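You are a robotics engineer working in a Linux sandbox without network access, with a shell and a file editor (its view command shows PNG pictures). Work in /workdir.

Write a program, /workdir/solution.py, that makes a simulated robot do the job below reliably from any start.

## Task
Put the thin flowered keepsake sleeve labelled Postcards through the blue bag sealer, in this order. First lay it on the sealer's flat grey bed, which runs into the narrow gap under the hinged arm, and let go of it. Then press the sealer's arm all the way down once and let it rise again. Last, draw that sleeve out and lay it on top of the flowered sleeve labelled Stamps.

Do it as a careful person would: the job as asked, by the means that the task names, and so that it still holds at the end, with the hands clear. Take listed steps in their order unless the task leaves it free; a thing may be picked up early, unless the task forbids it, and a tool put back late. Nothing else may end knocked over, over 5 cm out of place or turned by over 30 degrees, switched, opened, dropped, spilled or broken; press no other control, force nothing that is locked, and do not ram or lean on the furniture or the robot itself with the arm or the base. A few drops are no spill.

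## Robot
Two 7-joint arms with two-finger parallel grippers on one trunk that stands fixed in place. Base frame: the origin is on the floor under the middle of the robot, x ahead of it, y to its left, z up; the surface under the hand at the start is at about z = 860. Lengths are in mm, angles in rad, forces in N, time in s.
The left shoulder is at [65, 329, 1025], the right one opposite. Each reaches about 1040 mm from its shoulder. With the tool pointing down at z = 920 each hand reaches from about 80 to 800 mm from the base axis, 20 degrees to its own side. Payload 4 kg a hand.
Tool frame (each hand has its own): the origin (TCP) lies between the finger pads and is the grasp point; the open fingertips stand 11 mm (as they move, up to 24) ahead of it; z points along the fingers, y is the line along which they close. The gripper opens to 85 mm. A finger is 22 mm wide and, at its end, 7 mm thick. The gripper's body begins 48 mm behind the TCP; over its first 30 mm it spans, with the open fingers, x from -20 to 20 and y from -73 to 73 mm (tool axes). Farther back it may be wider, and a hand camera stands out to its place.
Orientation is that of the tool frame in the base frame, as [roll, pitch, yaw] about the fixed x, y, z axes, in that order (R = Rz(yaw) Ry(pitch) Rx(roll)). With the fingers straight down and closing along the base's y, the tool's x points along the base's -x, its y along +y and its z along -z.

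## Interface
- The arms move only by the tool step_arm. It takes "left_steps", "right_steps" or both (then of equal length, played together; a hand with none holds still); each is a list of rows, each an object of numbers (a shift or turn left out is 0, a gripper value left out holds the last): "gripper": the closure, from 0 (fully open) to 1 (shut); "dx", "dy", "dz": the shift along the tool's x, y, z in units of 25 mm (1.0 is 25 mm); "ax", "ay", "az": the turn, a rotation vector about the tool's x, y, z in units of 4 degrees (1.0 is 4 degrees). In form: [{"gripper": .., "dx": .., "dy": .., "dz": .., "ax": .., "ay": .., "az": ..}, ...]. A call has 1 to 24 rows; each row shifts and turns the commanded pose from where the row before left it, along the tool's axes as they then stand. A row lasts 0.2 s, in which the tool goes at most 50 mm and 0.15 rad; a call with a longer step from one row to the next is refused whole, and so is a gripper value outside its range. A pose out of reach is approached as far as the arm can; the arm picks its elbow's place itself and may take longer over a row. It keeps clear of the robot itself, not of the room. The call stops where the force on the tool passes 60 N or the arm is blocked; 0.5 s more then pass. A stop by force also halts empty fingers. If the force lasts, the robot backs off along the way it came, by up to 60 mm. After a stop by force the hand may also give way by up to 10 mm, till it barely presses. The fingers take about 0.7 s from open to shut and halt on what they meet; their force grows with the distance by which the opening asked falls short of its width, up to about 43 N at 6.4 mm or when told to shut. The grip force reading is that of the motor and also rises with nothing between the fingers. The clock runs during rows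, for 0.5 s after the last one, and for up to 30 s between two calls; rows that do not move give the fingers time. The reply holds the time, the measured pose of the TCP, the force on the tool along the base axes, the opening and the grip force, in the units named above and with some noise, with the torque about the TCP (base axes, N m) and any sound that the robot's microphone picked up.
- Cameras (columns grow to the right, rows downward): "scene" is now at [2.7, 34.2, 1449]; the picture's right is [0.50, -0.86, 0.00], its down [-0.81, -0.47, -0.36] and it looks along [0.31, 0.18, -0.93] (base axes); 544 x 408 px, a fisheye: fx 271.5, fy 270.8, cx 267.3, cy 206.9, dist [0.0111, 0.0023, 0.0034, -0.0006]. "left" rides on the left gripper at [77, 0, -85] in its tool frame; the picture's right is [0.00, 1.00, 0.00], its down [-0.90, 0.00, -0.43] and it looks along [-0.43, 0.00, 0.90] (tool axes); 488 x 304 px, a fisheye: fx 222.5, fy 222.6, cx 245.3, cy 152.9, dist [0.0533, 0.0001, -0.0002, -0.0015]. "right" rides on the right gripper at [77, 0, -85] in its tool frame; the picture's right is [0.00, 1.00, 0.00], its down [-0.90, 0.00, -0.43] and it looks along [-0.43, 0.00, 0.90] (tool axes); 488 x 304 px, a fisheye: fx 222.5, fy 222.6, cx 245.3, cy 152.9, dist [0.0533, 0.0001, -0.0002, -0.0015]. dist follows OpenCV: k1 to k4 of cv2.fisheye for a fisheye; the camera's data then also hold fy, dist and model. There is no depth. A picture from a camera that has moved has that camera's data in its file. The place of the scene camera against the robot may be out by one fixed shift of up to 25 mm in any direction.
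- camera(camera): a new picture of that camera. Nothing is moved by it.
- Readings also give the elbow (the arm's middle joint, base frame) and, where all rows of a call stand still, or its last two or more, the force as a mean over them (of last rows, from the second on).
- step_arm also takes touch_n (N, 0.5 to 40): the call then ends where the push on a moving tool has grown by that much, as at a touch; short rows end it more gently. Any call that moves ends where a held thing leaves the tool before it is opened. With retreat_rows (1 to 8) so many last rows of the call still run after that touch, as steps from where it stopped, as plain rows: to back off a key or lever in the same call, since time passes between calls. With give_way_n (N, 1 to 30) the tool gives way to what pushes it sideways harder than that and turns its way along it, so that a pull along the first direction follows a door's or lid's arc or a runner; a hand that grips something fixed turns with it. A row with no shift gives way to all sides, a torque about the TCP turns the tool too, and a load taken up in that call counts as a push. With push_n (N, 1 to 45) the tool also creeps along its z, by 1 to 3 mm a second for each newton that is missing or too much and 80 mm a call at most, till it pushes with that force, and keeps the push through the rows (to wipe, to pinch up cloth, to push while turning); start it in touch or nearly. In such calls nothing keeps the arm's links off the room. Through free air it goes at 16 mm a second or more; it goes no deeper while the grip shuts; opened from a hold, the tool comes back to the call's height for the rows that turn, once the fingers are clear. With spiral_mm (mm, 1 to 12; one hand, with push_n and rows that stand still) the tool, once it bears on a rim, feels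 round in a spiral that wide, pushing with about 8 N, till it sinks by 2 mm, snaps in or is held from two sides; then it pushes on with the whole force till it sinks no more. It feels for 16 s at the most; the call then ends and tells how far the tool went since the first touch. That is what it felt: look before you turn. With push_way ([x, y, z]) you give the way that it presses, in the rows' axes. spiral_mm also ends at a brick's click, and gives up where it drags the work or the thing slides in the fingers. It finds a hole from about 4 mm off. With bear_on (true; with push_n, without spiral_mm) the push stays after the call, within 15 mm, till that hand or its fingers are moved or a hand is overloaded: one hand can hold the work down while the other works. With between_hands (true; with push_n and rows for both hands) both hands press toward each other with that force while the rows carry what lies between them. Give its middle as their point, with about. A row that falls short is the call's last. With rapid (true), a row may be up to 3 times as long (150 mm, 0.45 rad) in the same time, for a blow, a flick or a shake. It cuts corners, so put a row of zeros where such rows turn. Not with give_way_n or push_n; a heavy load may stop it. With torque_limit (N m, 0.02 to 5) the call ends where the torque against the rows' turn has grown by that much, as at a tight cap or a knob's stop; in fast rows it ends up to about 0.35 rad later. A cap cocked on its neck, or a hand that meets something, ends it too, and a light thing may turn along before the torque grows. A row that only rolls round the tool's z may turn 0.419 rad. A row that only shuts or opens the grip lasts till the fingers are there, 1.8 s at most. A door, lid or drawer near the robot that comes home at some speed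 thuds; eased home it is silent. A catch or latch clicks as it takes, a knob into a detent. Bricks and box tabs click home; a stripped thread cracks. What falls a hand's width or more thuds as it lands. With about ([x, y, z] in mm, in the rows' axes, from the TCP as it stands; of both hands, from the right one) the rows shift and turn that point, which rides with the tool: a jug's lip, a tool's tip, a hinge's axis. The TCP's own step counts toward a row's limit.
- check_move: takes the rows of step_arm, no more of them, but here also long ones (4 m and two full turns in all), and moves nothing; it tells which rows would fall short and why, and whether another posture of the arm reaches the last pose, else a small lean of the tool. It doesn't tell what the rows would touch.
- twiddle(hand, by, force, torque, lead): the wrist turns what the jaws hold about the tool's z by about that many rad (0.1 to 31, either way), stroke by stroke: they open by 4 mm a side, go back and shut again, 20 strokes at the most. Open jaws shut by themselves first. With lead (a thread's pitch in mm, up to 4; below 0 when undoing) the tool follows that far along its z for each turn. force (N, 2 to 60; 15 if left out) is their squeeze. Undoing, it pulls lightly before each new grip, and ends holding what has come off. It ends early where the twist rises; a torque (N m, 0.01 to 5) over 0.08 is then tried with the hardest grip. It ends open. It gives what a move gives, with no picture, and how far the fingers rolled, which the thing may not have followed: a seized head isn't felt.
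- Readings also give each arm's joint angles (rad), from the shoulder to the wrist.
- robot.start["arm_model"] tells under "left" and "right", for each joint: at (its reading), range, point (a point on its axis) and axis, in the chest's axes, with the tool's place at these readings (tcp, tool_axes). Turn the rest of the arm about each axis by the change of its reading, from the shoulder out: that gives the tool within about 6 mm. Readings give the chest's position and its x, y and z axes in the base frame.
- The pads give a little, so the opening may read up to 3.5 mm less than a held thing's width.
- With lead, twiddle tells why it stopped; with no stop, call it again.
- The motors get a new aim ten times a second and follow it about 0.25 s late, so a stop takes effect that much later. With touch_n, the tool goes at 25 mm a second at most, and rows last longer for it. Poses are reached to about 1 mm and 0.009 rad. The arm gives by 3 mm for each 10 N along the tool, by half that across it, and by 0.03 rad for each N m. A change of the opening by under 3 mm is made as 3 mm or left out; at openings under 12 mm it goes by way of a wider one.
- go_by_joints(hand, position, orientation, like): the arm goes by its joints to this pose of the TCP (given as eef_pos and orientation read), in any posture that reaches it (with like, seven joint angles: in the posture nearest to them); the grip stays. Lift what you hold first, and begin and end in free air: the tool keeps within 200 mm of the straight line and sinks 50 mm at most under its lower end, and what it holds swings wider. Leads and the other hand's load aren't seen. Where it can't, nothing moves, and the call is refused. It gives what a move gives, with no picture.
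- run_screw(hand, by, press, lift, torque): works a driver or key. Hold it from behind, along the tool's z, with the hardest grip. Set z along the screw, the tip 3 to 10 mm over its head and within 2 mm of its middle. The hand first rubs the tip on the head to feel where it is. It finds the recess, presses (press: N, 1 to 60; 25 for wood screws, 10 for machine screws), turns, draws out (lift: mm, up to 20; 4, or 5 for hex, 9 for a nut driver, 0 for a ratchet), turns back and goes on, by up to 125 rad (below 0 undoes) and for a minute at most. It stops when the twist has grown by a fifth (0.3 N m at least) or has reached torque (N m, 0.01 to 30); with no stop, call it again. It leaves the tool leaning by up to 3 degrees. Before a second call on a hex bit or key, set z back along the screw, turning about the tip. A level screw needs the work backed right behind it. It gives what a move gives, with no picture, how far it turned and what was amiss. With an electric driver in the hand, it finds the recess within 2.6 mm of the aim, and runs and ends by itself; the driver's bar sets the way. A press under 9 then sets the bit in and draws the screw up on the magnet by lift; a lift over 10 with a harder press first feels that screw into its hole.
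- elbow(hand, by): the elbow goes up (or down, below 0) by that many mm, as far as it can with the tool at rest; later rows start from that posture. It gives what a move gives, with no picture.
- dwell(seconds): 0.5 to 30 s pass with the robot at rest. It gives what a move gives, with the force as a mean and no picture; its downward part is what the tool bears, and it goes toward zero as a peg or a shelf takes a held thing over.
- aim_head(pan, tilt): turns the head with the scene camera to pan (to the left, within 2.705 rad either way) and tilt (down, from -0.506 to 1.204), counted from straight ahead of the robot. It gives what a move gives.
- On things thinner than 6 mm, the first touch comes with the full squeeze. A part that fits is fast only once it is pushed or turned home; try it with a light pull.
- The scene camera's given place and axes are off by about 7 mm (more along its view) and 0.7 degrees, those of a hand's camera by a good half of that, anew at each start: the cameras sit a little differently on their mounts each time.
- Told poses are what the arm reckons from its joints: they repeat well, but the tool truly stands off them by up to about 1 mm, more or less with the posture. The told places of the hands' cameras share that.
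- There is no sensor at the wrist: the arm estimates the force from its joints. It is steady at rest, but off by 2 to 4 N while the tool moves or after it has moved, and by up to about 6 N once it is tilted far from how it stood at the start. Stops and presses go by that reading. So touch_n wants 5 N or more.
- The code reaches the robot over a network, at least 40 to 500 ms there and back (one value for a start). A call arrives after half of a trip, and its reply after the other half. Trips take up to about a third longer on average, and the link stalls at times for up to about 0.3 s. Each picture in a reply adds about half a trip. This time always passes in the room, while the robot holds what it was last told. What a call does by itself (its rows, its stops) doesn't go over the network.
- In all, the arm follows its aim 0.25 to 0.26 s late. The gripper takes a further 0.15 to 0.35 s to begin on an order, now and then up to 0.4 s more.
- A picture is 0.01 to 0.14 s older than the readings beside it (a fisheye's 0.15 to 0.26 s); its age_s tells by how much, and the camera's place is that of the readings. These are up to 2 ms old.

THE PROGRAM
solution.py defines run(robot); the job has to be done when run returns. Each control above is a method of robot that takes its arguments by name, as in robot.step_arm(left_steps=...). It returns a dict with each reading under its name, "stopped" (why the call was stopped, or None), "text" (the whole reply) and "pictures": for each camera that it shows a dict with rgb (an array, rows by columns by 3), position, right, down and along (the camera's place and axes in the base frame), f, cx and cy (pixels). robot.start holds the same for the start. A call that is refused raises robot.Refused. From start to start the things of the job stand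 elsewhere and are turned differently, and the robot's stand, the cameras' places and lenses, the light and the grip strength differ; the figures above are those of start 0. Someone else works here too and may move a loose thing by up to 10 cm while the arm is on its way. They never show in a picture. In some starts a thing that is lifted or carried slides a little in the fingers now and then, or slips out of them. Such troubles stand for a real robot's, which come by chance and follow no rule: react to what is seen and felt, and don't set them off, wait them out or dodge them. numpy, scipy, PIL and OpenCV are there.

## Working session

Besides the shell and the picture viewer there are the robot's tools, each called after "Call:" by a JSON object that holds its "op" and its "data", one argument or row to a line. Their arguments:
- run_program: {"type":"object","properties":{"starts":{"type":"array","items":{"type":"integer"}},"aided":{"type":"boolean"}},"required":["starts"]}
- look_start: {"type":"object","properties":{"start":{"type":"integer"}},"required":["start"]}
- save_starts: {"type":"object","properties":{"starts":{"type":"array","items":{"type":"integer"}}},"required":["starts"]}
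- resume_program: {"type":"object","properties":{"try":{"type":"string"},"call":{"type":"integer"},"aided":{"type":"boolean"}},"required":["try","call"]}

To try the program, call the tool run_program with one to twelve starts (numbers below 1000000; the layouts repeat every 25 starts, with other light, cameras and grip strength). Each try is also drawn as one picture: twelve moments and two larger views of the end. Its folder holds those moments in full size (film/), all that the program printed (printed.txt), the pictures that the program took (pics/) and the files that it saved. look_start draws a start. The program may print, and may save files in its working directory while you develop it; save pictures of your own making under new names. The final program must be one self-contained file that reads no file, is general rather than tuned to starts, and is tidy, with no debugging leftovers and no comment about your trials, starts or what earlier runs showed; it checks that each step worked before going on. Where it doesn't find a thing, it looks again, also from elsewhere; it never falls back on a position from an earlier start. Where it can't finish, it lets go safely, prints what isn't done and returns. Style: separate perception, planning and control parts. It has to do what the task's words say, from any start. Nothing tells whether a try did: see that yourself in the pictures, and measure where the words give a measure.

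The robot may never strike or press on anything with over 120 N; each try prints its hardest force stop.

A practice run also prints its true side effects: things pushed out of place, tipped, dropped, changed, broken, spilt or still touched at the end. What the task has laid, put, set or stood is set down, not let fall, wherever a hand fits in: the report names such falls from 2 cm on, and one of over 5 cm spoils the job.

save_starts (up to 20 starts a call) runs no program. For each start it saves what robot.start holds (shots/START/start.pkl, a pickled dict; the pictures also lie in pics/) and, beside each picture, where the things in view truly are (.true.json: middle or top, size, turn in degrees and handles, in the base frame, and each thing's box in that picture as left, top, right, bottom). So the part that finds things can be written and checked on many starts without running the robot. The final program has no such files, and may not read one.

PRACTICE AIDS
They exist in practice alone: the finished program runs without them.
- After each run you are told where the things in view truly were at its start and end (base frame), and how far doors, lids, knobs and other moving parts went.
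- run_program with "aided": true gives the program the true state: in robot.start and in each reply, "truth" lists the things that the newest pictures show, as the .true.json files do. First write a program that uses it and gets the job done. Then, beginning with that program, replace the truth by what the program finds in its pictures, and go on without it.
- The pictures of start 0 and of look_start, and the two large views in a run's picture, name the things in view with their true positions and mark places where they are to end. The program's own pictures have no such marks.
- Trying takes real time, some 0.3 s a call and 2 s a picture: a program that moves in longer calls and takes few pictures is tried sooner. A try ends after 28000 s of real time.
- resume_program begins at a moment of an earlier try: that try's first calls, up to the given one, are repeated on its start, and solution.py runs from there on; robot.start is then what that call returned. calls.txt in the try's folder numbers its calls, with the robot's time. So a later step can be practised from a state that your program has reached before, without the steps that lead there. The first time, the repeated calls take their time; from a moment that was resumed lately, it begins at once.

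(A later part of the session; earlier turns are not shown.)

```bash
cd /workdir; cat > lg.sh <<'E'
# usage: lg.sh RUNPREFIX [grep pattern] [width] [max lines]
for d in runs/$1*; do echo "== $d"; cat $d/log.txt | grep -E "${2:-.}" | awk '{k=$2 $3 $4; if(k==p){n++} else {if(n)print "   (x" n " more)"; n=0; print; p=k}} END{if(n)print "   (x" n " more)"}' | cut -c1-${3:-130} | head -${4:-14}; done
E
sh lg.sh 023 'Trouble|short|REFUSED|LOW|STOP|LAY|Done|Not done|HEARD|While' 125 7
```

```text
== runs/023_start13
323#219   short left (row 8: the arm would meet the robot's body; short by 12.0 mm and 0.332 rad
   (x8 more)
323#228   short left 9 (row 9: the arm would meet the robot's body; short by 29.0 mm and 0.0 rad
323#229   short left (row 9: the arm would meet the robot's body; short by 52.0 mm and 0.035 rad
   (x10 more)
330#243   short left 9 (row 9: the arm would meet the robot's body; short by 36.0 mm and 0.0 rad
330#244   short left (row 9: the arm would meet the robot's body; short by 52.0 mm and 0.035 rad
== runs/023_start15
389#288   short left (row 8: the arm would meet the robot's body; short by 23.0 mm and 0.436 rad
   (x15 more)
423#322 >> follow LAY h-10 t44
451#333 Done.
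== runs/023_start2
313#236 Trouble: the left arm fell short of its aim.
314#237 While backing off: the left arm fell short of its aim.
315#239   short left row 1 (row 1: joint 1, 6 at its end; short by 51.0 mm and 0.0 rad
344#252 Trouble: the left arm fell short of its aim.
344#253 While backing off: the left arm fell short of its aim.
346#255   short left row 1 (row 1: joint 1, 6 at its end; short by 51.0 mm and 0.0 rad
375#268 Trouble: the left arm fell short of its aim.
== runs/023_start21
131#97 Trouble: the sleeve isn't where it was.
403#305   short left 0, 11, 12, 13 (row 8: joint 6, 7 at its end; short by 23.0 mm and 0.733 rad
   (x1 more)
403#307   short left (row 8: the arm would meet the robot's body; short by 23.0 mm and 0.628 rad
   (x5 more)
403#313   short left 0, 11, 12, 13 (row 8: joint 6, 7 at its end; short by 27.0 mm and 0.838 rad
403#314   short left (row 8: the arm would meet the robot's body; short by 20.0 mm and 0.524 rad
== runs/023_start23
506#324 Trouble: the left arm fell short of its aim.
506#325 While backing off: the left arm fell short of its aim.
508#327   short left row 1 (row 1: joint 1, 6 at its end; short by 45.0 mm and 0.0 rad
598#378 >> follow LAY h-75 t44
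626#389 Done.
== runs/023_start3
134#101 Trouble: the sleeve isn't where it was.
434#331 >> follow LAY h-105 t35
441#333 Trouble: the left arm fell short of its aim.
442#334 While backing off: the left arm fell short of its aim.
443#336   short left row 1 (row 1: joint 6, 7 at its end; short by 65.0 mm and 0.017 rad
468#347 Done.
== runs/023_start4
373#244   short left row 13 (row 13: joint 6, 7 at its end; short by 30.0 mm and 0.052 rad
   (x5 more)
419#273 >> follow LAY h-121 t35
426#275 Trouble: the left arm fell short of its aim.
428#276 While backing off: the left arm fell short of its aim.
429#278   short left row 1 (row 1: joint 7 at its end; short by 61.0 mm and 0.0 rad
456#289 Done.
== runs/023_start6
340#217   short left (row 8: the arm would meet the robot's body; short by 36.0 mm and 0.873 rad
   (x10 more)
340#228   short left 9 (row 9: the arm would meet the robot's body; short by 38.0 mm and 0.0 rad
348#232   short left (row 8: the arm would meet the robot's body; short by 36.0 mm and 0.873 rad
   (x7 more)
348#240   short left 0, 11, 12, 13 (row 8: joint 6, 7 at its end; short by 20.0 mm and 0.489 rad
348#241   short left (row 8: the arm would meet the robot's body; short by 11.0 mm and 0.227 rad
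```

```bash
cd /workdir && wc -l src/*.py && cat src/a_head.py && cat src/c_geometry.py && cat src/e1_arm.py
```

```text
   52 src/a_head.py
  108 src/c_geometry.py
  249 src/d_perception.py
   82 src/e1_arm.py
  379 src/e2_plan.py
  175 src/f_control.py
  362 src/g_job.py
   70 src/prints.py
 1477 total
"""Seal the Postcards sleeve in the bag sealer and lay it on the Stamps sleeve.

The sleeve is too thin to pick off a flat top. A shut fingertip therefore slides
it until it overhangs an edge, and a nearly level hand pinches it by its faces.

Parts: known shapes, geometry, perception, planning, control, and the job.
Lengths are in mm, forces in N and angles in rad, in the base frame.
"""
from dataclasses import dataclass, replace

import cv2
import numpy as np
from scipy.spatial.transform import Rotation

DEG = np.pi / 180
UP = np.array([0.0, 0.0, 1.0])

# ---------------------------------------------------------------------------
# Known shapes
# ---------------------------------------------------------------------------

DESK_Z = 860.0
BED_Z = DESK_Z + 50.0

# Sleeve frame: origin in its middle, x toward the open end.
POSTCARDS, STAMPS, SEALER = "Postcards", "Stamps", "sealer"
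SLEEVE_HALF = np.array([95.0, 65.0])
SLEEVE_THICK = 3.0

# Sealer frame: origin on the sealing strip, level with the middle of the bed,
# x from the bed toward the arm. Boxes are (x0, x1, y0, y1, height over the desk).
BED = (-200, -45, -125, 125, 50)
BODY = (-45, 45, -175, 145, 50)
LEGS = ((-200, -45, 105, 128, 50), (-200, -45, -128, -105, 50))
DIAL = (-65, -45, -165, -135, 38)
HINGE = (-28, 28, -178, -135, 88)
ARM = ((-18, 18, -135, -60, 118), (-18, 18, -60, 30, 143), (-24, 24, 30, 150, 182))
PIVOT = np.array([-155.0, DESK_Z + 75.0])  # y and z
HANDLE = np.array([263.0, 20.0])  # top of the handle from the pivot, with the arm down
ARM_SWING = 16 * DEG

# Gripper, along the tool's z from the TCP.
TIP = 24.0
FINGER_HALF_WIDTH, FINGER_THICK = 11.0, 7.0
FULL_OPENING = 85.0
HEAD_TILT = 1.2

# What is printed on the sleeves, in cells of about 4 mm; the label is on the left.
INKS = {
    ".": (189, 176, 145), "r": (152, 86, 74), "b": (101, 110, 128), "o": (182, 146, 82),
    ":": (150, 134, 109), "#": (112, 96, 80), "=": (168, 168, 162),
}


# ---------------------------------------------------------------------------
# Geometry
# ---------------------------------------------------------------------------

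def wrap(angle):
    return (angle + np.pi) % (2 * np.pi) - np.pi


def unit(angle):
    return np.stack([np.cos(angle), np.sin(angle)], -1)


def turned(points, angle):
    """Plane points turned about the origin; both arguments broadcast."""
    points = np.asarray(points, float)
    x, y, cos, sin = points[..., 0], points[..., 1], np.cos(angle), np.sin(angle)
    return np.stack([cos * x - sin * y, sin * x + cos * y], -1)


def at_height(xy, z):
    xy = np.asarray(xy, float)
    return np.concatenate([xy, np.broadcast_to(z, xy.shape[:-1])[..., None]], -1)


def grid(xs, ys):
    return np.stack(np.meshgrid(xs, ys, indexing="ij"), -1).astype(float)


def length(vectors):
    return np.linalg.norm(vectors, axis=-1)


def outside(points, box):
    """Signed distance of plane points from a rectangle (x0, x1, y0, y1, ...)."""
    beyond = np.maximum(np.array(box[0:4:2]) - points, points - np.array(box[1:4:2]))
    return length(np.maximum(beyond, 0)) + np.minimum(beyond.max(-1), 0)


SLEEVE_BOX = (-SLEEVE_HALF[0], SLEEVE_HALF[0], -SLEEVE_HALF[1], SLEEVE_HALF[1])
SLEEVE_POINTS = grid(np.linspace(-1, 1, 11), np.linspace(-1, 1, 8)).reshape(-1, 2) * SLEEVE_HALF


@dataclass(frozen=True)
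class Flat:
    """Place of a flat thing: middle of its top face, heading, and that face's normal."""
    xy: np.ndarray
    yaw: float
    z: float = DESK_Z
    normal: tuple = (0.0, 0.0, 1.0)

    @classmethod
    def of(cls, middle, axes):
        return cls(middle[:2], np.arctan2(axes[1, 0], axes[0, 0]), middle[2], tuple(axes[:, 2]))

    @property
    def middle(self):
        return at_height(self.xy, self.z)

    @property
    def tilt(self):
        return np.arccos(min(self.normal[2], 1.0))

    @property
    def axes(self):
        along = at_height(unit(self.yaw), -unit(self.yaw) @ self.normal[:2] / self.normal[2])
        along /= length(along)
        return np.column_stack([along, np.cross(self.normal, along), self.normal])

    def to_base(self, points):
        return turned(points, self.yaw) + self.xy

    def to_local(self, points):
        return turned(points - self.xy, -self.yaw)

    def height_at(self, point):
        return self.z - (point - self.xy) @ self.normal[:2] / self.normal[2]

    def near(self, other, distance, angle):
        return length(self.xy - other.xy) < distance and abs(wrap(self.yaw - other.yaw)) < angle


def tool_axes(heading, tilt, side=1):
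    """Tool pointing along a heading and down by tilt, its fingers one above the other.

    side is 1 with the hand camera left of the heading and -1 with it on the right.
    """
    heading, tilt = np.broadcast_arrays(heading, tilt)
    z = at_height(unit(heading) * np.cos(tilt)[..., None], -np.sin(tilt))
    x = at_height(side * unit(heading + np.pi / 2), 0.0)
    return np.stack([x, np.cross(z, x), z], -1)


def pointing_down(yaw=0.0):
    """Tool straight down; at yaw 0 the hand camera is on the robot's side."""
    return tool_axes(yaw + np.pi / 2, np.pi / 2)


def interpolate(poses, step, turn):
    """Poses (position, axes) after the first, along a polyline, in bounded steps."""
    result = []
    for (p0, r0), (p1, r1) in zip(poses, poses[1:]):
        twist = Rotation.from_matrix(r0.T @ r1).as_rotvec()
        count = int(np.ceil(max(length(p1 - p0) / step, length(twist) / turn, 1)))
        shares = np.arange(1, count + 1)[:, None] / count
        result += zip(p0 + shares * (p1 - p0), r0 @ Rotation.from_rotvec(shares * twist).as_matrix())
    return result


# ---------------------------------------------------------------------------
# Planning
# ---------------------------------------------------------------------------

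TRAVEL_Z = 1110.0  # at this height the hand passes over all that stands on the desk
PINCH_TILT = 6 * DEG
INSET = 13.0  # how far inside the sleeve's edge the TCP pinches it

# Places of the sleeve's middle in the sealer's frame. Seated, its open end lies across the
# strip; it keeps away from the hinge, where the arm would meet it before being down.
TURNING = np.array([-128.0, 0.0])
SEATED = np.array([-72.0, 30.0])
DRAWN_X = -145.0


def ranked(candidates, count=6):
    """The best few of (score, plan) pairs, without their scores."""
    return [plan for _, plan in sorted(candidates, key=lambda candidate: -candidate[0])[:count]]


class ArmModel:
    """Closed-form postures of an arm, and how much room they leave."""

    UPPER_ARM, FOREARM, HAND = 420.8, 314.3, 309.5
    WRIST_BEND = 2.04
    SWIVELS = np.arange(-75, 76, 7.5)[:, None] * DEG
    MAST = np.array([-62.0, 0.0])

    def __init__(self, side):
        self.side, self.sign = side, 1 if side == "left" else -1
        self.shoulder = np.array([60.0, 330.0 * self.sign, 1025.0])

    def upright(self, xy):
        """Tool straight down over a point, with its camera toward the robot and a little inward."""
        x, y = xy - self.shoulder[:2]
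        return pointing_down(np.arctan2(y, x) + self.sign * 45 * DEG)

    def _links(self, pose):
        """Elbows and wrists, one for each swivel, and the room that each leaves in mm."""
        position, tool = pose[0][..., None, :], pose[1][..., None, :, 2]
        wrist = position - self.HAND * tool
        span = length(wrist - self.shoulder)[..., None]
        ahead = (wrist - self.shoulder) / span
        above = UP - ahead * ahead[..., 2:]
        above /= length(above)[..., None]
        cosine = np.clip((self.UPPER_ARM ** 2 + span ** 2 - self.FOREARM ** 2) / (2 * self.UPPER_ARM * span), -1, 1)
        out = above * np.cos(self.SWIVELS) + self.sign * np.cross(above, ahead) * np.sin(self.SWIVELS)
        elbow = self.shoulder + self.UPPER_ARM * (ahead * cosine + out * np.sqrt(1 - cosine ** 2))
        bend = np.arccos(np.clip(((wrist - elbow) * tool).sum(-1) / self.FOREARM, -1, 1))
        rooms = [(self.WRIST_BEND - bend) * 200 + 3, span[..., 0] - 245, 730 - span[..., 0],
                 elbow[..., 2] - 1000, wrist[..., 0] - self.MAST[0] + 5]
        for share in np.linspace(0, 1, 7):
            upper, fore = self.shoulder + share * (elbow - self.shoulder), elbow + share * (wrist - elbow)
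            palm = wrist + share * (self.HAND - 60) * tool
            for point, radius in ((upper, 107), (fore, 127), (palm, 117)):
                rooms.append(length(point[..., :2] - self.MAST) - radius)
            rooms += [length(palm[..., :2] - self.shoulder[:2] * [1, sign]) - 102 for sign in (1, -1)]
        return elbow, wrist, np.min(np.broadcast_arrays(*rooms), 0)

    def room(self, pose):
        """Room of the best posture; poses may come as arrays."""
        return self._links(pose)[2].max(-1)

    def posture(self, pose):
        """Joint angles for a pose, with the elbow high and the upper arm and forearm untwisted."""
        elbows, wrist, rooms = self._links(pose)
        elbow = elbows[np.argmax(np.minimum(rooms, 40) - 20 * np.abs(self.SWIVELS[:, 0]))]
        upper, fore = (elbow - self.shoulder) / self.UPPER_ARM, (wrist[0] - elbow) / self.FOREARM
        hinge = np.cross(upper, fore) / length(np.cross(upper, fore))
        upper_axes, fore_axes = (np.column_stack([np.cross(hinge, link), hinge, link]) for link in (upper, fore))

        def angles(axes, twist):
            """Turn, bend and turn; of the two solutions, that with the smaller twist."""
            first = Rotation.from_matrix(axes).as_euler("ZYZ")
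            return min(first, wrap(first * [1, -1, 1] + [np.pi, 0, np.pi]), key=lambda turns: abs(turns[twist]))
        joints = np.r_[angles(upper_axes, 2), np.arccos(upper @ fore), angles(fore_axes.T @ (pose[1] * [-1, -1, 1]), 0)]
        return joints * [-self.sign, 1, self.sign, 1, self.sign, 1, self.sign]


LEFT, RIGHT = ArmModel("left"), ArmModel("right")
```

```bash
cd /workdir && cat src/e2_plan.py
```

```text
def hand_spheres(poses, opening=0.0):
    """Centres and radii of spheres that cover the hand behind its fingertips, at each pose."""
    paired = [(0, 17 + opening / 2, -20, 13), (0, 43 + 0.15 * opening, -62, 19), (55, 30, -150, 22)]
    single = [(0, 0, -100, 40), (0, 0, -140, 42), (0, 0, -180, 45), (0, 0, -230, 48), (0, 0, -310, 60),
              (77, 0, -85, 25), (50, 0, -100, 20)]
    spheres = np.array(single + paired + [(x, -y, z, radius) for x, y, z, radius in paired])
    return np.array([position + spheres[:, :3] @ axes.T for position, axes in poses]), spheres[:, 3]


def over_box(frame, box, points):
    """Distance of points from a box that stands on the desk."""
    beside, above = outside(frame.to_local(points[..., :2]), box), points[..., 2] - DESK_Z - box[4]
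    return np.hypot(np.maximum(beside, 0), np.maximum(above, 0)) + np.minimum(np.maximum(beside, above), 0)


@dataclass
class Scene:
    """Where things are; edge is the desk's front edge, with x pointing into the desk."""
    edge: Flat
    sealer: Flat
    stamps: Flat
    sleeve: Flat

    @property
    def on_bed(self):
        return self.sleeve.z > (DESK_Z + BED_Z) / 2

    def bed_place(self, xy, yaw):
        return Flat(self.sealer.to_base(xy), yaw, BED_Z + SLEEVE_THICK)

    def depth(self, points):
        """How far points lie inside the top that bears the sleeve."""
        if self.on_bed:
            return -outside(self.sealer.to_local(points), (BED[0], BODY[1], BED[2], BED[3]))
        return self.edge.to_local(points)[..., 0]

    def headroom(self, centres, radii=0.0):
        """Least distance of spheres from the sealer."""
        return min((over_box(self.sealer, box, centres) - radii).min() for box in (BED, BODY, DIAL, HINGE, *ARM))

    def from_robot(self, points):
        return np.minimum(*(length(points - arm.shoulder[:2]) - 48 for arm in (LEFT, RIGHT)))

    def sliding_room(self, middles, yaw):
        """Distance of the flat sleeve, with its middle at each of these, from what would stop it."""
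        points = middles[..., None, :] + turned(SLEEVE_POINTS, yaw)
        local = self.sealer.to_local(points)
        if self.on_bed:
            return outside(local, HINGE).min(-1)
        rooms = [outside(local, box) for box in (BODY, DIAL, *LEGS)]
        return np.min(rooms + [outside(self.stamps.to_local(points), SLEEVE_BOX), self.from_robot(points)], 0).min(-1)


def raised(pose, z=TRAVEL_Z):
    return at_height(pose[0][:2], max(z, pose[0][2])), pose[1]


def lifted(pose, height):
    return pose[0] + height * UP, pose[1]


def heading_of(axes):
    return np.arctan2(axes[1, 2], axes[0, 2])


def plan_entry(position, heading, side, tilt):
    """Poses from travelling height down to just behind a position, for a hand that comes in from the side."""
    back = position - 38 * at_height(unit(heading), 0.0)
    aloft = np.array([max(back[0], 260.0), back[1], TRAVEL_Z])
    return [(point, tool_axes(heading, max(tilt, least * DEG), side))
            for point, least in ((aloft, 65), (back + 90 * UP, 40), (back, 25))]


def plan_retreat(pose):
    """Poses that take an empty hand up to travelling height; one that came from the side first backs out."""
    position, axes = pose
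    tilt, heading = np.arcsin(-np.clip(axes[2, 2], -1, 1)), heading_of(axes)
    if tilt > 62 * DEG:
        return [raised(pose, DESK_Z + 130)]
    entry = plan_entry(position, heading, np.sign(axes[:2, 0] @ unit(heading + np.pi / 2)), tilt)
    return entry[::-1] if position[2] < BED_Z + 50 else entry[:1]


def plan_look(arm, xy, spin=0.0):
    """A pose from which a hand's camera has a free view of what lies at xy."""
    axes = Rotation.from_rotvec(spin * UP).as_matrix() @ arm.upright(xy)
    return at_height(xy, TRAVEL_Z) - 20 * axes[:, 0], axes


def plan_park(arm):
    xy = np.array([330.0, 430.0 if arm is LEFT else -540.0])
    return at_height(xy, TRAVEL_Z), arm.upright(xy)


def plan_route(scene, goal):
    """Points for the sleeve's middle to pass on its way to goal: straight, or round one corner."""
    start, yaw = scene.sleeve.xy, scene.sleeve.yaw
    offsets = np.arange(-8, 9) * 25.0
    corners = np.vstack([(start + goal) / 2, scene.edge.to_base(
        grid(offsets, offsets).reshape(-1, 2) + [scene.edge.to_local(goal)[0], scene.edge.to_local(start)[1]])])
    corners = corners[scene.depth(corners) >= min(scene.depth(start), scene.depth(goal)) - 1]
    shares = np.linspace(0, 1, 13)[1:, None, None]
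    passed = np.concatenate([start + shares * (corners - start), corners + shares * (goal - corners)])
    scrape = np.maximum(6 - scene.sliding_room(passed, yaw), 0).mean(0)
    return np.array([start, corners[np.argmin(length(corners - start) + length(goal - corners) + 100 * scrape)], goal])


def plan_slide(scene, arm, route):
    """Paths for a shut fingertip that presses on the sleeve and draws it along a route."""
    candidates = []
    axes = arm.upright(route.mean(0))
    for spot in SLEEVE_POINTS[outside(SLEEVE_POINTS, SLEEVE_BOX) < -12]:
        tips = route + turned(spot, scene.sleeve.yaw)
        path = [(at_height(tip, scene.sleeve.height_at(tips[0]) + TIP), axes) for tip in tips]
        room = min(scene.depth(tips).min() - FINGER_HALF_WIDTH,
                   scene.headroom(*hand_spheres(path[:1] + interpolate(path, 30, 1))))
        if room > 3:
            candidates.append((min(room, 25) - 0.03 * length(spot), path))
    return ranked(candidates, 2)


def leaning_tips(arm, contacts, z):
    """Poses that rest one corner of the shut fingertips on these points, leaning outward and back."""
    lean = np.array([-12, 16 * arm.sign]) * DEG
    upright = arm.upright(contacts.mean(0) + arm.HAND * lean)
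    axes = Rotation.from_rotvec([-lean[1], lean[0], 0]).as_matrix() @ upright
    corner = axes @ (np.array([FINGER_HALF_WIDTH, FINGER_THICK, TIP]) * -np.sign(axes[2]))
    return [(at_height(contact, z) - corner, axes) for contact in contacts]


def plan_turn(scene, angle):
    """Paths for a fingertip of each hand that turn the sleeve about its middle, or None.

    The farther apart the fingertips are, the less friction they need.
    """
    sleeve, candidates = scene.sleeve, []
    sweep = sleeve.yaw + np.linspace(0, angle, int(abs(angle) / (4 * DEG)) + 2)
    for way in unit(np.arange(0, 360, 4) * DEG):
        spot = way / np.abs(way / (SLEEVE_HALF - 11)).max()
        offsets = turned(spot, sweep)
        if offsets[:, 1].min() < 40 or min(scene.depth(sleeve.xy + arm.sign * offsets).min() for arm in (LEFT, RIGHT)) < 10:
            continue
        paths = [leaning_tips(arm, sleeve.xy + arm.sign * offsets, sleeve.z) for arm in (LEFT, RIGHT)]
        (left, radii), (right, _) = map(hand_spheres, paths)
        apart = (length(left[:, :, None] - right[:, None]) - radii[:, None] - radii).min()
        room = min(apart, scene.headroom(left, radii), scene.headroom(right, radii))
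        if room > 10:
            candidates.append((length(spot) + min(room, 25), paths))
    return next(iter(ranked(candidates)), None)


def plan_press(sealer):
    """Poses of a shut fingertip that follow the handle's arc from the top to the bottom."""
    arc = PIVOT + turned(HANDLE, np.linspace(ARM_SWING, 0, 17))
    tips = sealer.to_base(np.column_stack([np.zeros(len(arc)), arc[:, 0]]))
    return [(at_height(tip, z + TIP), LEFT.upright(tips[0])) for tip, z in zip(tips, arc[:, 1])]


@dataclass(frozen=True)
class Grasp:
    """The TCP's spot and the hand's heading in the sleeve's frame, and the hand camera's side."""
    spot: np.ndarray
    angle: float
    side: int

    @property
    def outline(self):
        """The sleeve's points: how far ahead of the TCP, and how far left of it."""
        return turned(SLEEVE_POINTS - self.spot, -self.angle)

    @property
    def rise(self):
        """Height of the TCP over a top at which the held sleeve just clears it."""
        return max(20.0, self.outline[:, 0].max() * np.sin(PINCH_TILT) + 4)

    @property
    def opening(self):
        return 2 * (self.rise + 8)

    def place(self, pose):
        """Where the sleeve is when the hand holds it at this pose."""
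        position, axes = pose
        left = self.side * axes[:, 0]
        hand = np.column_stack([axes[:, 2], left, np.cross(axes[:, 2], left)])
        axes = hand @ Rotation.from_rotvec(-self.angle * UP).as_matrix()
        return Flat.of(position - axes @ at_height(self.spot, -SLEEVE_THICK / 2), axes)

    def seen(self, pose, place):
        """The grasp that a hand at this pose has on a sleeve seen at place."""
        x, y, _ = pose[1][:, 2] @ place.axes
        return replace(self, spot=((pose[0] - place.middle) @ place.axes)[:2], angle=np.arctan2(y, x))

    def carried(self, poses):
        ahead, left = self.outline.T[..., None]
        return np.array([position + ahead * axes[:, 2] + left * self.side * axes[:, 0] for position, axes in poses])

    def approach(self, place):
        """Poses that bring the lower finger under the overhang of a sleeve at place."""
        heading = place.yaw + self.angle
        tcp = at_height(place.to_base(self.spot), place.z - SLEEVE_THICK + self.rise)
        return plan_entry(tcp, heading, self.side, PINCH_TILT) + [(tcp, tool_axes(heading, PINCH_TILT, self.side))]


def standoff(angle):
    """How far outside an edge the TCP keeps when the hand meets it at this angle from square."""
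    return TIP * np.abs(np.cos(angle)) + FINGER_HALF_WIDTH * np.abs(np.sin(angle)) + 6


def edge_stations(edge, z, span):
    """TCP points beside a front edge that the level left hand reaches, with headings and room."""
    angles, alongs = grid(np.arange(30, 81, 5) * DEG, span).reshape(-1, 2).T
    tcps, headings = edge.to_base(np.column_stack([-standoff(angles), alongs])), edge.yaw + angles
    rooms = np.min([LEFT.room((at_height(tcps, z + up) - back * at_height(unit(headings), 0.0), tool_axes(headings, tilt)))
                    for back, up, tilt in ((0, 25, PINCH_TILT), (0, 85, PINCH_TILT), (38, 115, 40 * DEG))], 0)
    return tcps[rooms > 0], headings[rooms > 0], rooms[rooms > 0]


def desk_stations(scene):
    return edge_stations(scene.edge, DESK_Z, np.arange(0, 260, 5.0) - scene.edge.xy[1])


def pull_back(scene, place):
    """How far a sleeve at place has to come out toward the robot before it can rise past the bed."""
    local = scene.sealer.to_local(place.to_base(SLEEVE_POINTS))
    return max(np.where(np.abs(local[:, 1]) < BED[3] + 10, local[:, 0] - BED[0] + 8, 0).max(), 0)


def desk_grasps(scene, place, stations):
    """Scored grasps for a sleeve that lies at place and overhangs the desk's edge."""
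    tcps, headings, rooms = stations
    spots, angles = place.to_local(tcps), headings - place.yaw

    def inside(hand_points):
        return -outside(spots + turned(np.array(hand_points)[:, None], angles), SLEEVE_BOX)
    hold = inside([(0, 0), (15, 0)]).min(0)
    fouls = inside([(-28, -20), (-28, 0), (-28, 20), (-55, -45), (-55, 45), (-55, 100)]).max(0)
    scores = 3 * np.minimum(hold, INSET) + np.minimum(rooms, 24) + np.minimum(-fouls, 5)
    return [(scores[i], Grasp(spots[i], angles[i], 1)) for i in np.flatnonzero((hold > 6) & (fouls < 0))]


def rate_overhang(scene, place, stations):
    """How well a sleeve at place on the desk's edge can be pinched and lifted; 0 if it can't."""
    best = max((score for score, _ in desk_grasps(scene, place, stations)), default=0)
    pull = pull_back(scene, place)
    pulled = place.to_base(SLEEVE_POINTS) - pull * unit(scene.sealer.yaw)
    room = min(scene.sliding_room(place.xy, place.yaw), scene.from_robot(pulled).min())
    if best < 35 or room < 3 or pull > 35:
        return 0
    return best + 2 * min(scene.depth(place.xy), 26) + min(room, 20) - 0.5 * pull


def plan_desk_overhang(scene):
    """Where on the desk's edge the sleeve, turned as it is, is best pinched; or None."""
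    stations = desk_stations(scene)
    spots = grid(np.arange(20, 60, 2.0), np.arange(100, 300, 10.0) - scene.edge.xy[1]).reshape(-1, 2)
    places = [scene.sleeve] + [replace(scene.sleeve, xy=xy) for xy in scene.edge.to_base(spots)]
    scores = np.array([rate_overhang(scene, place, stations) for place in places])
    if scores.max() == 0:
        return None
    scores[0] *= 1.15
    return places[np.argmax(scores - 0.02 * np.array([length(place.xy - scene.sleeve.xy) for place in places]))]


def plan_bed_places(scene, grasp):
    """Places where a held sleeve can be let go on the bed, the hand still beyond its front edge."""
    front = scene.bed_place([BED[0], 0.0], scene.sealer.yaw)
    candidates = []
    for tcp, heading, room in zip(*edge_stations(front, BED_Z, np.arange(-140, 60, 10.0))):
        yaw = heading - grasp.angle
        place = replace(front, xy=tcp - turned(grasp.spot, yaw), yaw=yaw)
        depth, aside = front.to_local(place.xy)
        if depth > 18 and abs(aside) < 70:
            askew = abs(wrap(yaw - front.yaw)) / DEG
            candidates.append((2 * min(depth, 34) + min(room, 35) - 0.1 * abs(aside) - 0.1 * askew, place))
    return ranked(candidates, 3)


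def plan_bed_carry(scene, grasp, place):
    """Poses from the pinch at the desk's edge to just over place on the bed."""
    start, end = grasp.approach(scene.sleeve)[-1], grasp.approach(place)[-1]
    clear = start[0] - pull_back(scene, scene.sleeve) * at_height(unit(scene.sealer.yaw), 0.0)
    return [(clear, start[1]), raised((clear, start[1]), end[0][2] + 14), raised(end, end[0][2] + 14)]


def square_grasp(scene, yaw):
    """The grasp at the middle of that side of the sleeve which faces the bed's left edge."""
    angle = np.round(wrap(scene.sealer.yaw - np.pi / 2 - yaw) / (np.pi / 2)) * np.pi / 2
    return Grasp(-unit(angle) * (SLEEVE_HALF - INSET), angle, -1)


def plan_bed_overhang(scene, yaw):
    """Where the sleeve overhangs the bed's left edge far enough for its square grasp."""
    grasp = square_grasp(scene, yaw)
    askew = wrap(yaw + grasp.angle - scene.sealer.yaw + np.pi / 2)
    offset = turned(grasp.spot, yaw - scene.sealer.yaw)
    return scene.bed_place([DRAWN_X, BED[3] + standoff(askew) - offset[1]], yaw)


@dataclass(frozen=True)
class Laying:
    """Poses that carry the sleeve to over its goal, and poses with openings that set it down."""
    carry: list
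    lower: list
    openings: list
    askew: float


def plan_lowering(grasp, goal, heading, tilt):
    """Poses and openings that set a held sleeve down at goal in the middle of a top.

    Its far edge lands first, short of the goal, since it glides on as the grip
    opens. The hand tips up, lowers the near edge on its lower finger and draws
    that finger out.
    """
    (near, _), (far, _) = grasp.outline.min(0), grasp.outline.max(0)
    ahead, depth, overlap = at_height(unit(heading), 0.0), far - near, TIP - near
    aside = turned([0, grasp.outline[:, 1].mean()], heading)
    far_edge = at_height(goal.xy - aside, goal.z) + (depth / 2 - 24) * ahead
    steep = tilt + 21 * DEG
    lowest = np.arcsin((FINGER_THICK * np.cos(steep) + 3 + overlap * np.sin(steep)) / depth)
    poses, openings = [], []
    for share in np.linspace(0, 1, 11):
        axes = tool_axes(heading, tilt + share * (steep - tilt), grasp.side)
        slope, opening = tilt + share * (lowest - tilt), SLEEVE_THICK + 42 * share ** 0.7
        near_edge = far_edge + depth * (np.sin(slope) * UP - np.cos(slope) * ahead)
        poses.append((near_edge - near * axes[:, 2] + opening / 2 * axes[:, 1] * np.sign(axes[2, 1]), axes))
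        openings.append(opening)
    away = poses[-1][0] - (overlap * np.cos(steep) + 25) * ahead, tool_axes(heading, steep + 10 * DEG, grasp.side)
    poses += interpolate([poses[-1], away], 4, 1)
    return poses, openings + openings[-1:] * (len(poses) - len(openings))


def plan_layings(scene, grasp, start):
    """Ways to take the sleeve from the pose start to the top of the Stamps sleeve, best first.

    The hand keeps away from what stands behind the sealer or beyond the Stamps
    sleeve: it comes from the side of the bed or of the robot.
    """
    sealer, stamps, candidates = scene.sealer, scene.stamps, []
    for heading, tilt in grid(sealer.yaw + np.arange(-120, 11, 5) * DEG, np.array([24, 33, 42]) * DEG).reshape(-1, 2):
        lower, openings = plan_lowering(grasp, stamps, heading, tilt)
        centres, radii = hand_spheres([lower[0], lower[5], lower[10], lower[-1]], 30)
        room = scene.headroom(centres, radii)
        reach = min(LEFT.room(pose) for pose in (lower[0], lower[-1], raised(lower[0], 1000), raised(lower[-1])))
        behind = (sealer.to_local(centres[..., :2])[..., 0] + radii).max() - max(sealer.to_local(stamps.xy)[0] + 50, BODY[1])
        carry = plan_stamps_carry(scene, grasp, start, lower[0]) if min(room - 10, reach - 15, -behind) > 0 else None
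        if carry:
            askew = abs(wrap(2 * (heading - grasp.angle - stamps.yaw))) / 2 / DEG
            score = min(room, 25) + 0.5 * min(reach, 50) - askew - 0.6 * tilt / DEG - 0.2 * (carry[0][0][2] - BED_Z)
            candidates.append((score, Laying(carry, lower, openings, askew)))
    return ranked(candidates, 12)


def plan_stamps_carry(scene, grasp, start, end):
    """The lowest way from start to over end that keeps hand and sleeve off the sealer, or None."""
    first, last = (scene.sealer.to_local(grasp.place(pose).xy) for pose in (start, end))
    corner = scene.sealer.to_base([min(first[0], last[0]), last[1]])
    tilt = np.arcsin(-end[1][2, 2])
    for z, share in grid(BED_Z + np.array([70.0, 90.0, 115.0, 145.0]), [1.0, 0.5, 0.0]).reshape(-1, 2):
        heading = heading_of(start[1]) + share * wrap(heading_of(end[1]) - heading_of(start[1]))
        axes = tool_axes(heading, tilt, grasp.side)
        carry = [(at_height(start[0][:2], z), tool_axes(heading_of(start[1]), 18 * DEG, grasp.side)),
                 (at_height(corner - grasp.place((np.zeros(3), axes)).xy, z), axes), raised(end, z)]
        poses = interpolate(carry, 25, 0.2)
        if (min(scene.headroom(*hand_spheres(poses)), scene.headroom(grasp.carried(poses))) > 12
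                and LEFT.room(tuple(map(np.array, zip(*poses)))).min() > 10):
            return carry
    return None


def plan_drawn_yaw(scene):
    """How the sleeve should be turned on the bed, so that it can be laid square on the other."""
    def cost(yaw):
        grasp = square_grasp(scene, yaw)
        layings = plan_layings(scene, grasp, grasp.approach(plan_bed_overhang(scene, yaw))[-1])
        return min((laying.askew for laying in layings[:3]), default=180) + 0.3 * abs(wrap(yaw - scene.sleeve.yaw)) / DEG
    return min(scene.sealer.yaw + np.arange(4) * np.pi / 2, key=cost)
```

```bash
cd /workdir && cat src/f_control.py
```

```text
# ---------------------------------------------------------------------------
# Control
# ---------------------------------------------------------------------------

class Trouble(Exception):
    """A step didn't have the effect that it should."""


class Stopped(Trouble):
    """A move was cut short."""


class Arm:
    """One arm and its gripper; aim is the pose that was last commanded."""

    MOST_ROWS = 24
    SWING_Z = 1160.0

    def __init__(self, robot, model):
        self.robot, self.model, self.side = robot, model, model.side
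        self.reply = robot.start
        self.aim = self.pose
        self.trail = []
        self.high_x = 430.0  # beyond this, a shelf may hang over a raised wrist

    def read(self, name):
        return np.asarray(self.reply[f"{self.side}_{name}"], float)

    @property
    def pose(self):
        return self.read("eef_pos"), Rotation.from_euler("xyz", self.read("orientation")).as_matrix()

    @property
    def holds(self):
        return SLEEVE_THICK / 3 < self.read("gripper_width") < 2 * SLEEVE_THICK

    def shifted(self, shift):
        return self.aim[0] + shift, self.aim[1]

    def rows(self, poses):
        rows = []
        for (p0, r0), (p1, r1) in zip([self.aim] + poses, poses):
            values = np.r_[(p1 - p0) @ r0 / 25, Rotation.from_matrix(r0.T @ r1).as_rotvec() / (4 * DEG)]
            rows.append(dict(zip(("dx", "dy", "dz", "ax", "ay", "az"), values.tolist())))
        return rows

    def can_follow(self, poses):
        """Whether the arm gets along these poses from its present posture."""
        try:
            reply = self.robot.check_move(**{f"{self.side}_steps": self.rows(poses[:self.MOST_ROWS])})
        except self.robot.Refused:
            return False
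        return not reply.get(f"{self.side} hand would fall short")

    def settle(self, reply, poses, slack=8.0):
        """Take note of where a call along these poses has left the arm."""
        self.reply = reply
        position, axes = self.pose
        if reply["stopped"]:
            self.aim = position, axes
            return
        self.aim = poses[-1]
        self.trail += poses
        if length(position - self.aim[0]) > slack or Rotation.from_matrix(axes.T @ self.aim[1]).magnitude() > 0.08:
            raise Trouble(f"the {self.side} arm fell short of its aim")

    def play(self, poses, openings=(), slack=8.0, **options):
        """Run one row for each pose; returns why it was stopped, or None."""
        for first in range(0, len(poses), self.MOST_ROWS):
            part = poses[first:first + self.MOST_ROWS]
            rows = self.rows(part)
            for row, opening in zip(rows, openings[first:]):
                row["gripper"] = float(1 - opening / FULL_OPENING)
            self.settle(self.robot.step_arm(**{f"{self.side}_steps": rows}, **options), part, slack)
            if self.reply["stopped"]:
                return self.reply["stopped"]
        return None

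    def follow(self, poses, **options):
        stopped = self.play(poses, **options)
        if stopped:
            raise Stopped(f"the {self.side} arm was {stopped}")

    def move(self, *poses, step=35.0, turn=0.14, **options):
        self.follow(interpolate([self.aim, *poses], step, turn), **options)

    def feel(self, pose, force, step=2.0):
        """Go toward a pose until something is touched; returns whether it was."""
        return bool(self.play(interpolate([self.aim, pose], step, 0.05), touch_n=force))

    def grip(self, *openings):
        self.play([self.aim] * (len(openings) + 3), openings)

    def shut(self):
        if self.read("gripper_width") > 1:
            self.grip(0.0)

    def aloft(self, pose, z=TRAVEL_Z):
        """A pose at travelling height from which this one is come down to."""
        return np.array([min(pose[0][0], self.high_x), pose[0][1], z]), pose[1]

    def retreat(self):
        poses = plan_retreat(self.aim)
        self.move(*poses, self.aloft(poses[-1]), step=25)

    def swing(self, pose):
        """Go by the joints to above a pose, into the model's posture; returns whether it could."""
        start, goal = ((np.array([290.0, place[0][1], self.SWING_Z]), place[1]) for place in (self.aim, pose))
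        if self.can_follow([start]):
            self.move(start)
        try:
            reply = self.robot.go_by_joints(hand=self.side, position=goal[0].tolist(),
                                            orientation=Rotation.from_matrix(goal[1]).as_euler("xyz").tolist(),
                                            like=self.model.posture(goal).tolist())
        except self.robot.Refused:
            return False
        self.settle(reply, [goal])
        if reply["stopped"]:
            raise Stopped(f"the {self.side} arm was {reply['stopped']}")
        return True

    def roll(self, angle):
        """Turn the last joint by an angle."""
        shares = np.linspace(0, 1, int(abs(angle) / 0.3) + 2)[1:, None]
        turns = Rotation.from_rotvec(shares * self.model.sign * angle * UP).as_matrix()
        self.follow([(self.aim[0], self.aim[1] @ turn) for turn in turns])

    def reach(self, *paths):
        """Travel to the start of the first path that can be followed to its end; returns its index.

        Left to itself the arm lets its elbow sink where a joint nears its end,
        so it is first brought near the model's posture.
        """
        if self.aim[0][2] < TRAVEL_Z - 1:
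            self.retreat()
        goal = self.aloft(paths[0][0])
        change = self.model.posture(goal) - self.read("joint angles")
        twisted = abs(change[2]) > 1.0 or abs(change[4]) > 1.3
        for swing in (twisted, not twisted):
            if swing and not self.swing(goal):
                continue
            if not (swing or twisted) and abs(change[6]) > 1.5:
                self.roll(change[6])
            for index, path in enumerate(paths):
                way = [self.aloft(path[0]), *path]
                if self.can_follow(way):
                    self.move(*way[:2])
                    return index
        raise Trouble(f"the {self.side} arm found no way to where it is needed")

    def park(self):
        pose = plan_park(self.model)
        if length(self.aim[0] - pose[0]) > 1:
            self.reach([pose])

    def press_on(self, pose, depth):
        """Feel down with the shut fingertips for a top at pose, and press by depth; returns the height's error."""
        if not self.feel((pose[0] - 14 * UP, pose[1]), 5.0):
            raise Trouble(f"the {self.side} hand felt nothing where the sleeve should be")
        self.move((at_height(pose[0][:2], self.aim[0][2] - depth), pose[1]), slack=12)
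        return self.aim[0][2] - pose[0][2]


def move_together(paths):
    """Play equally long lists of poses, one for each arm, in one call."""
    robot = next(iter(paths)).robot
    reply = robot.step_arm(**{f"{arm.side}_steps": arm.rows(poses) for arm, poses in paths.items()})
    for arm in paths:
        arm.reply, arm.aim = reply, paths[arm][-1]
    for arm, poses in paths.items():
        arm.settle(reply, poses, 12.0)
    if reply["stopped"]:
        raise Stopped(f"the arms were {reply['stopped']}")
```

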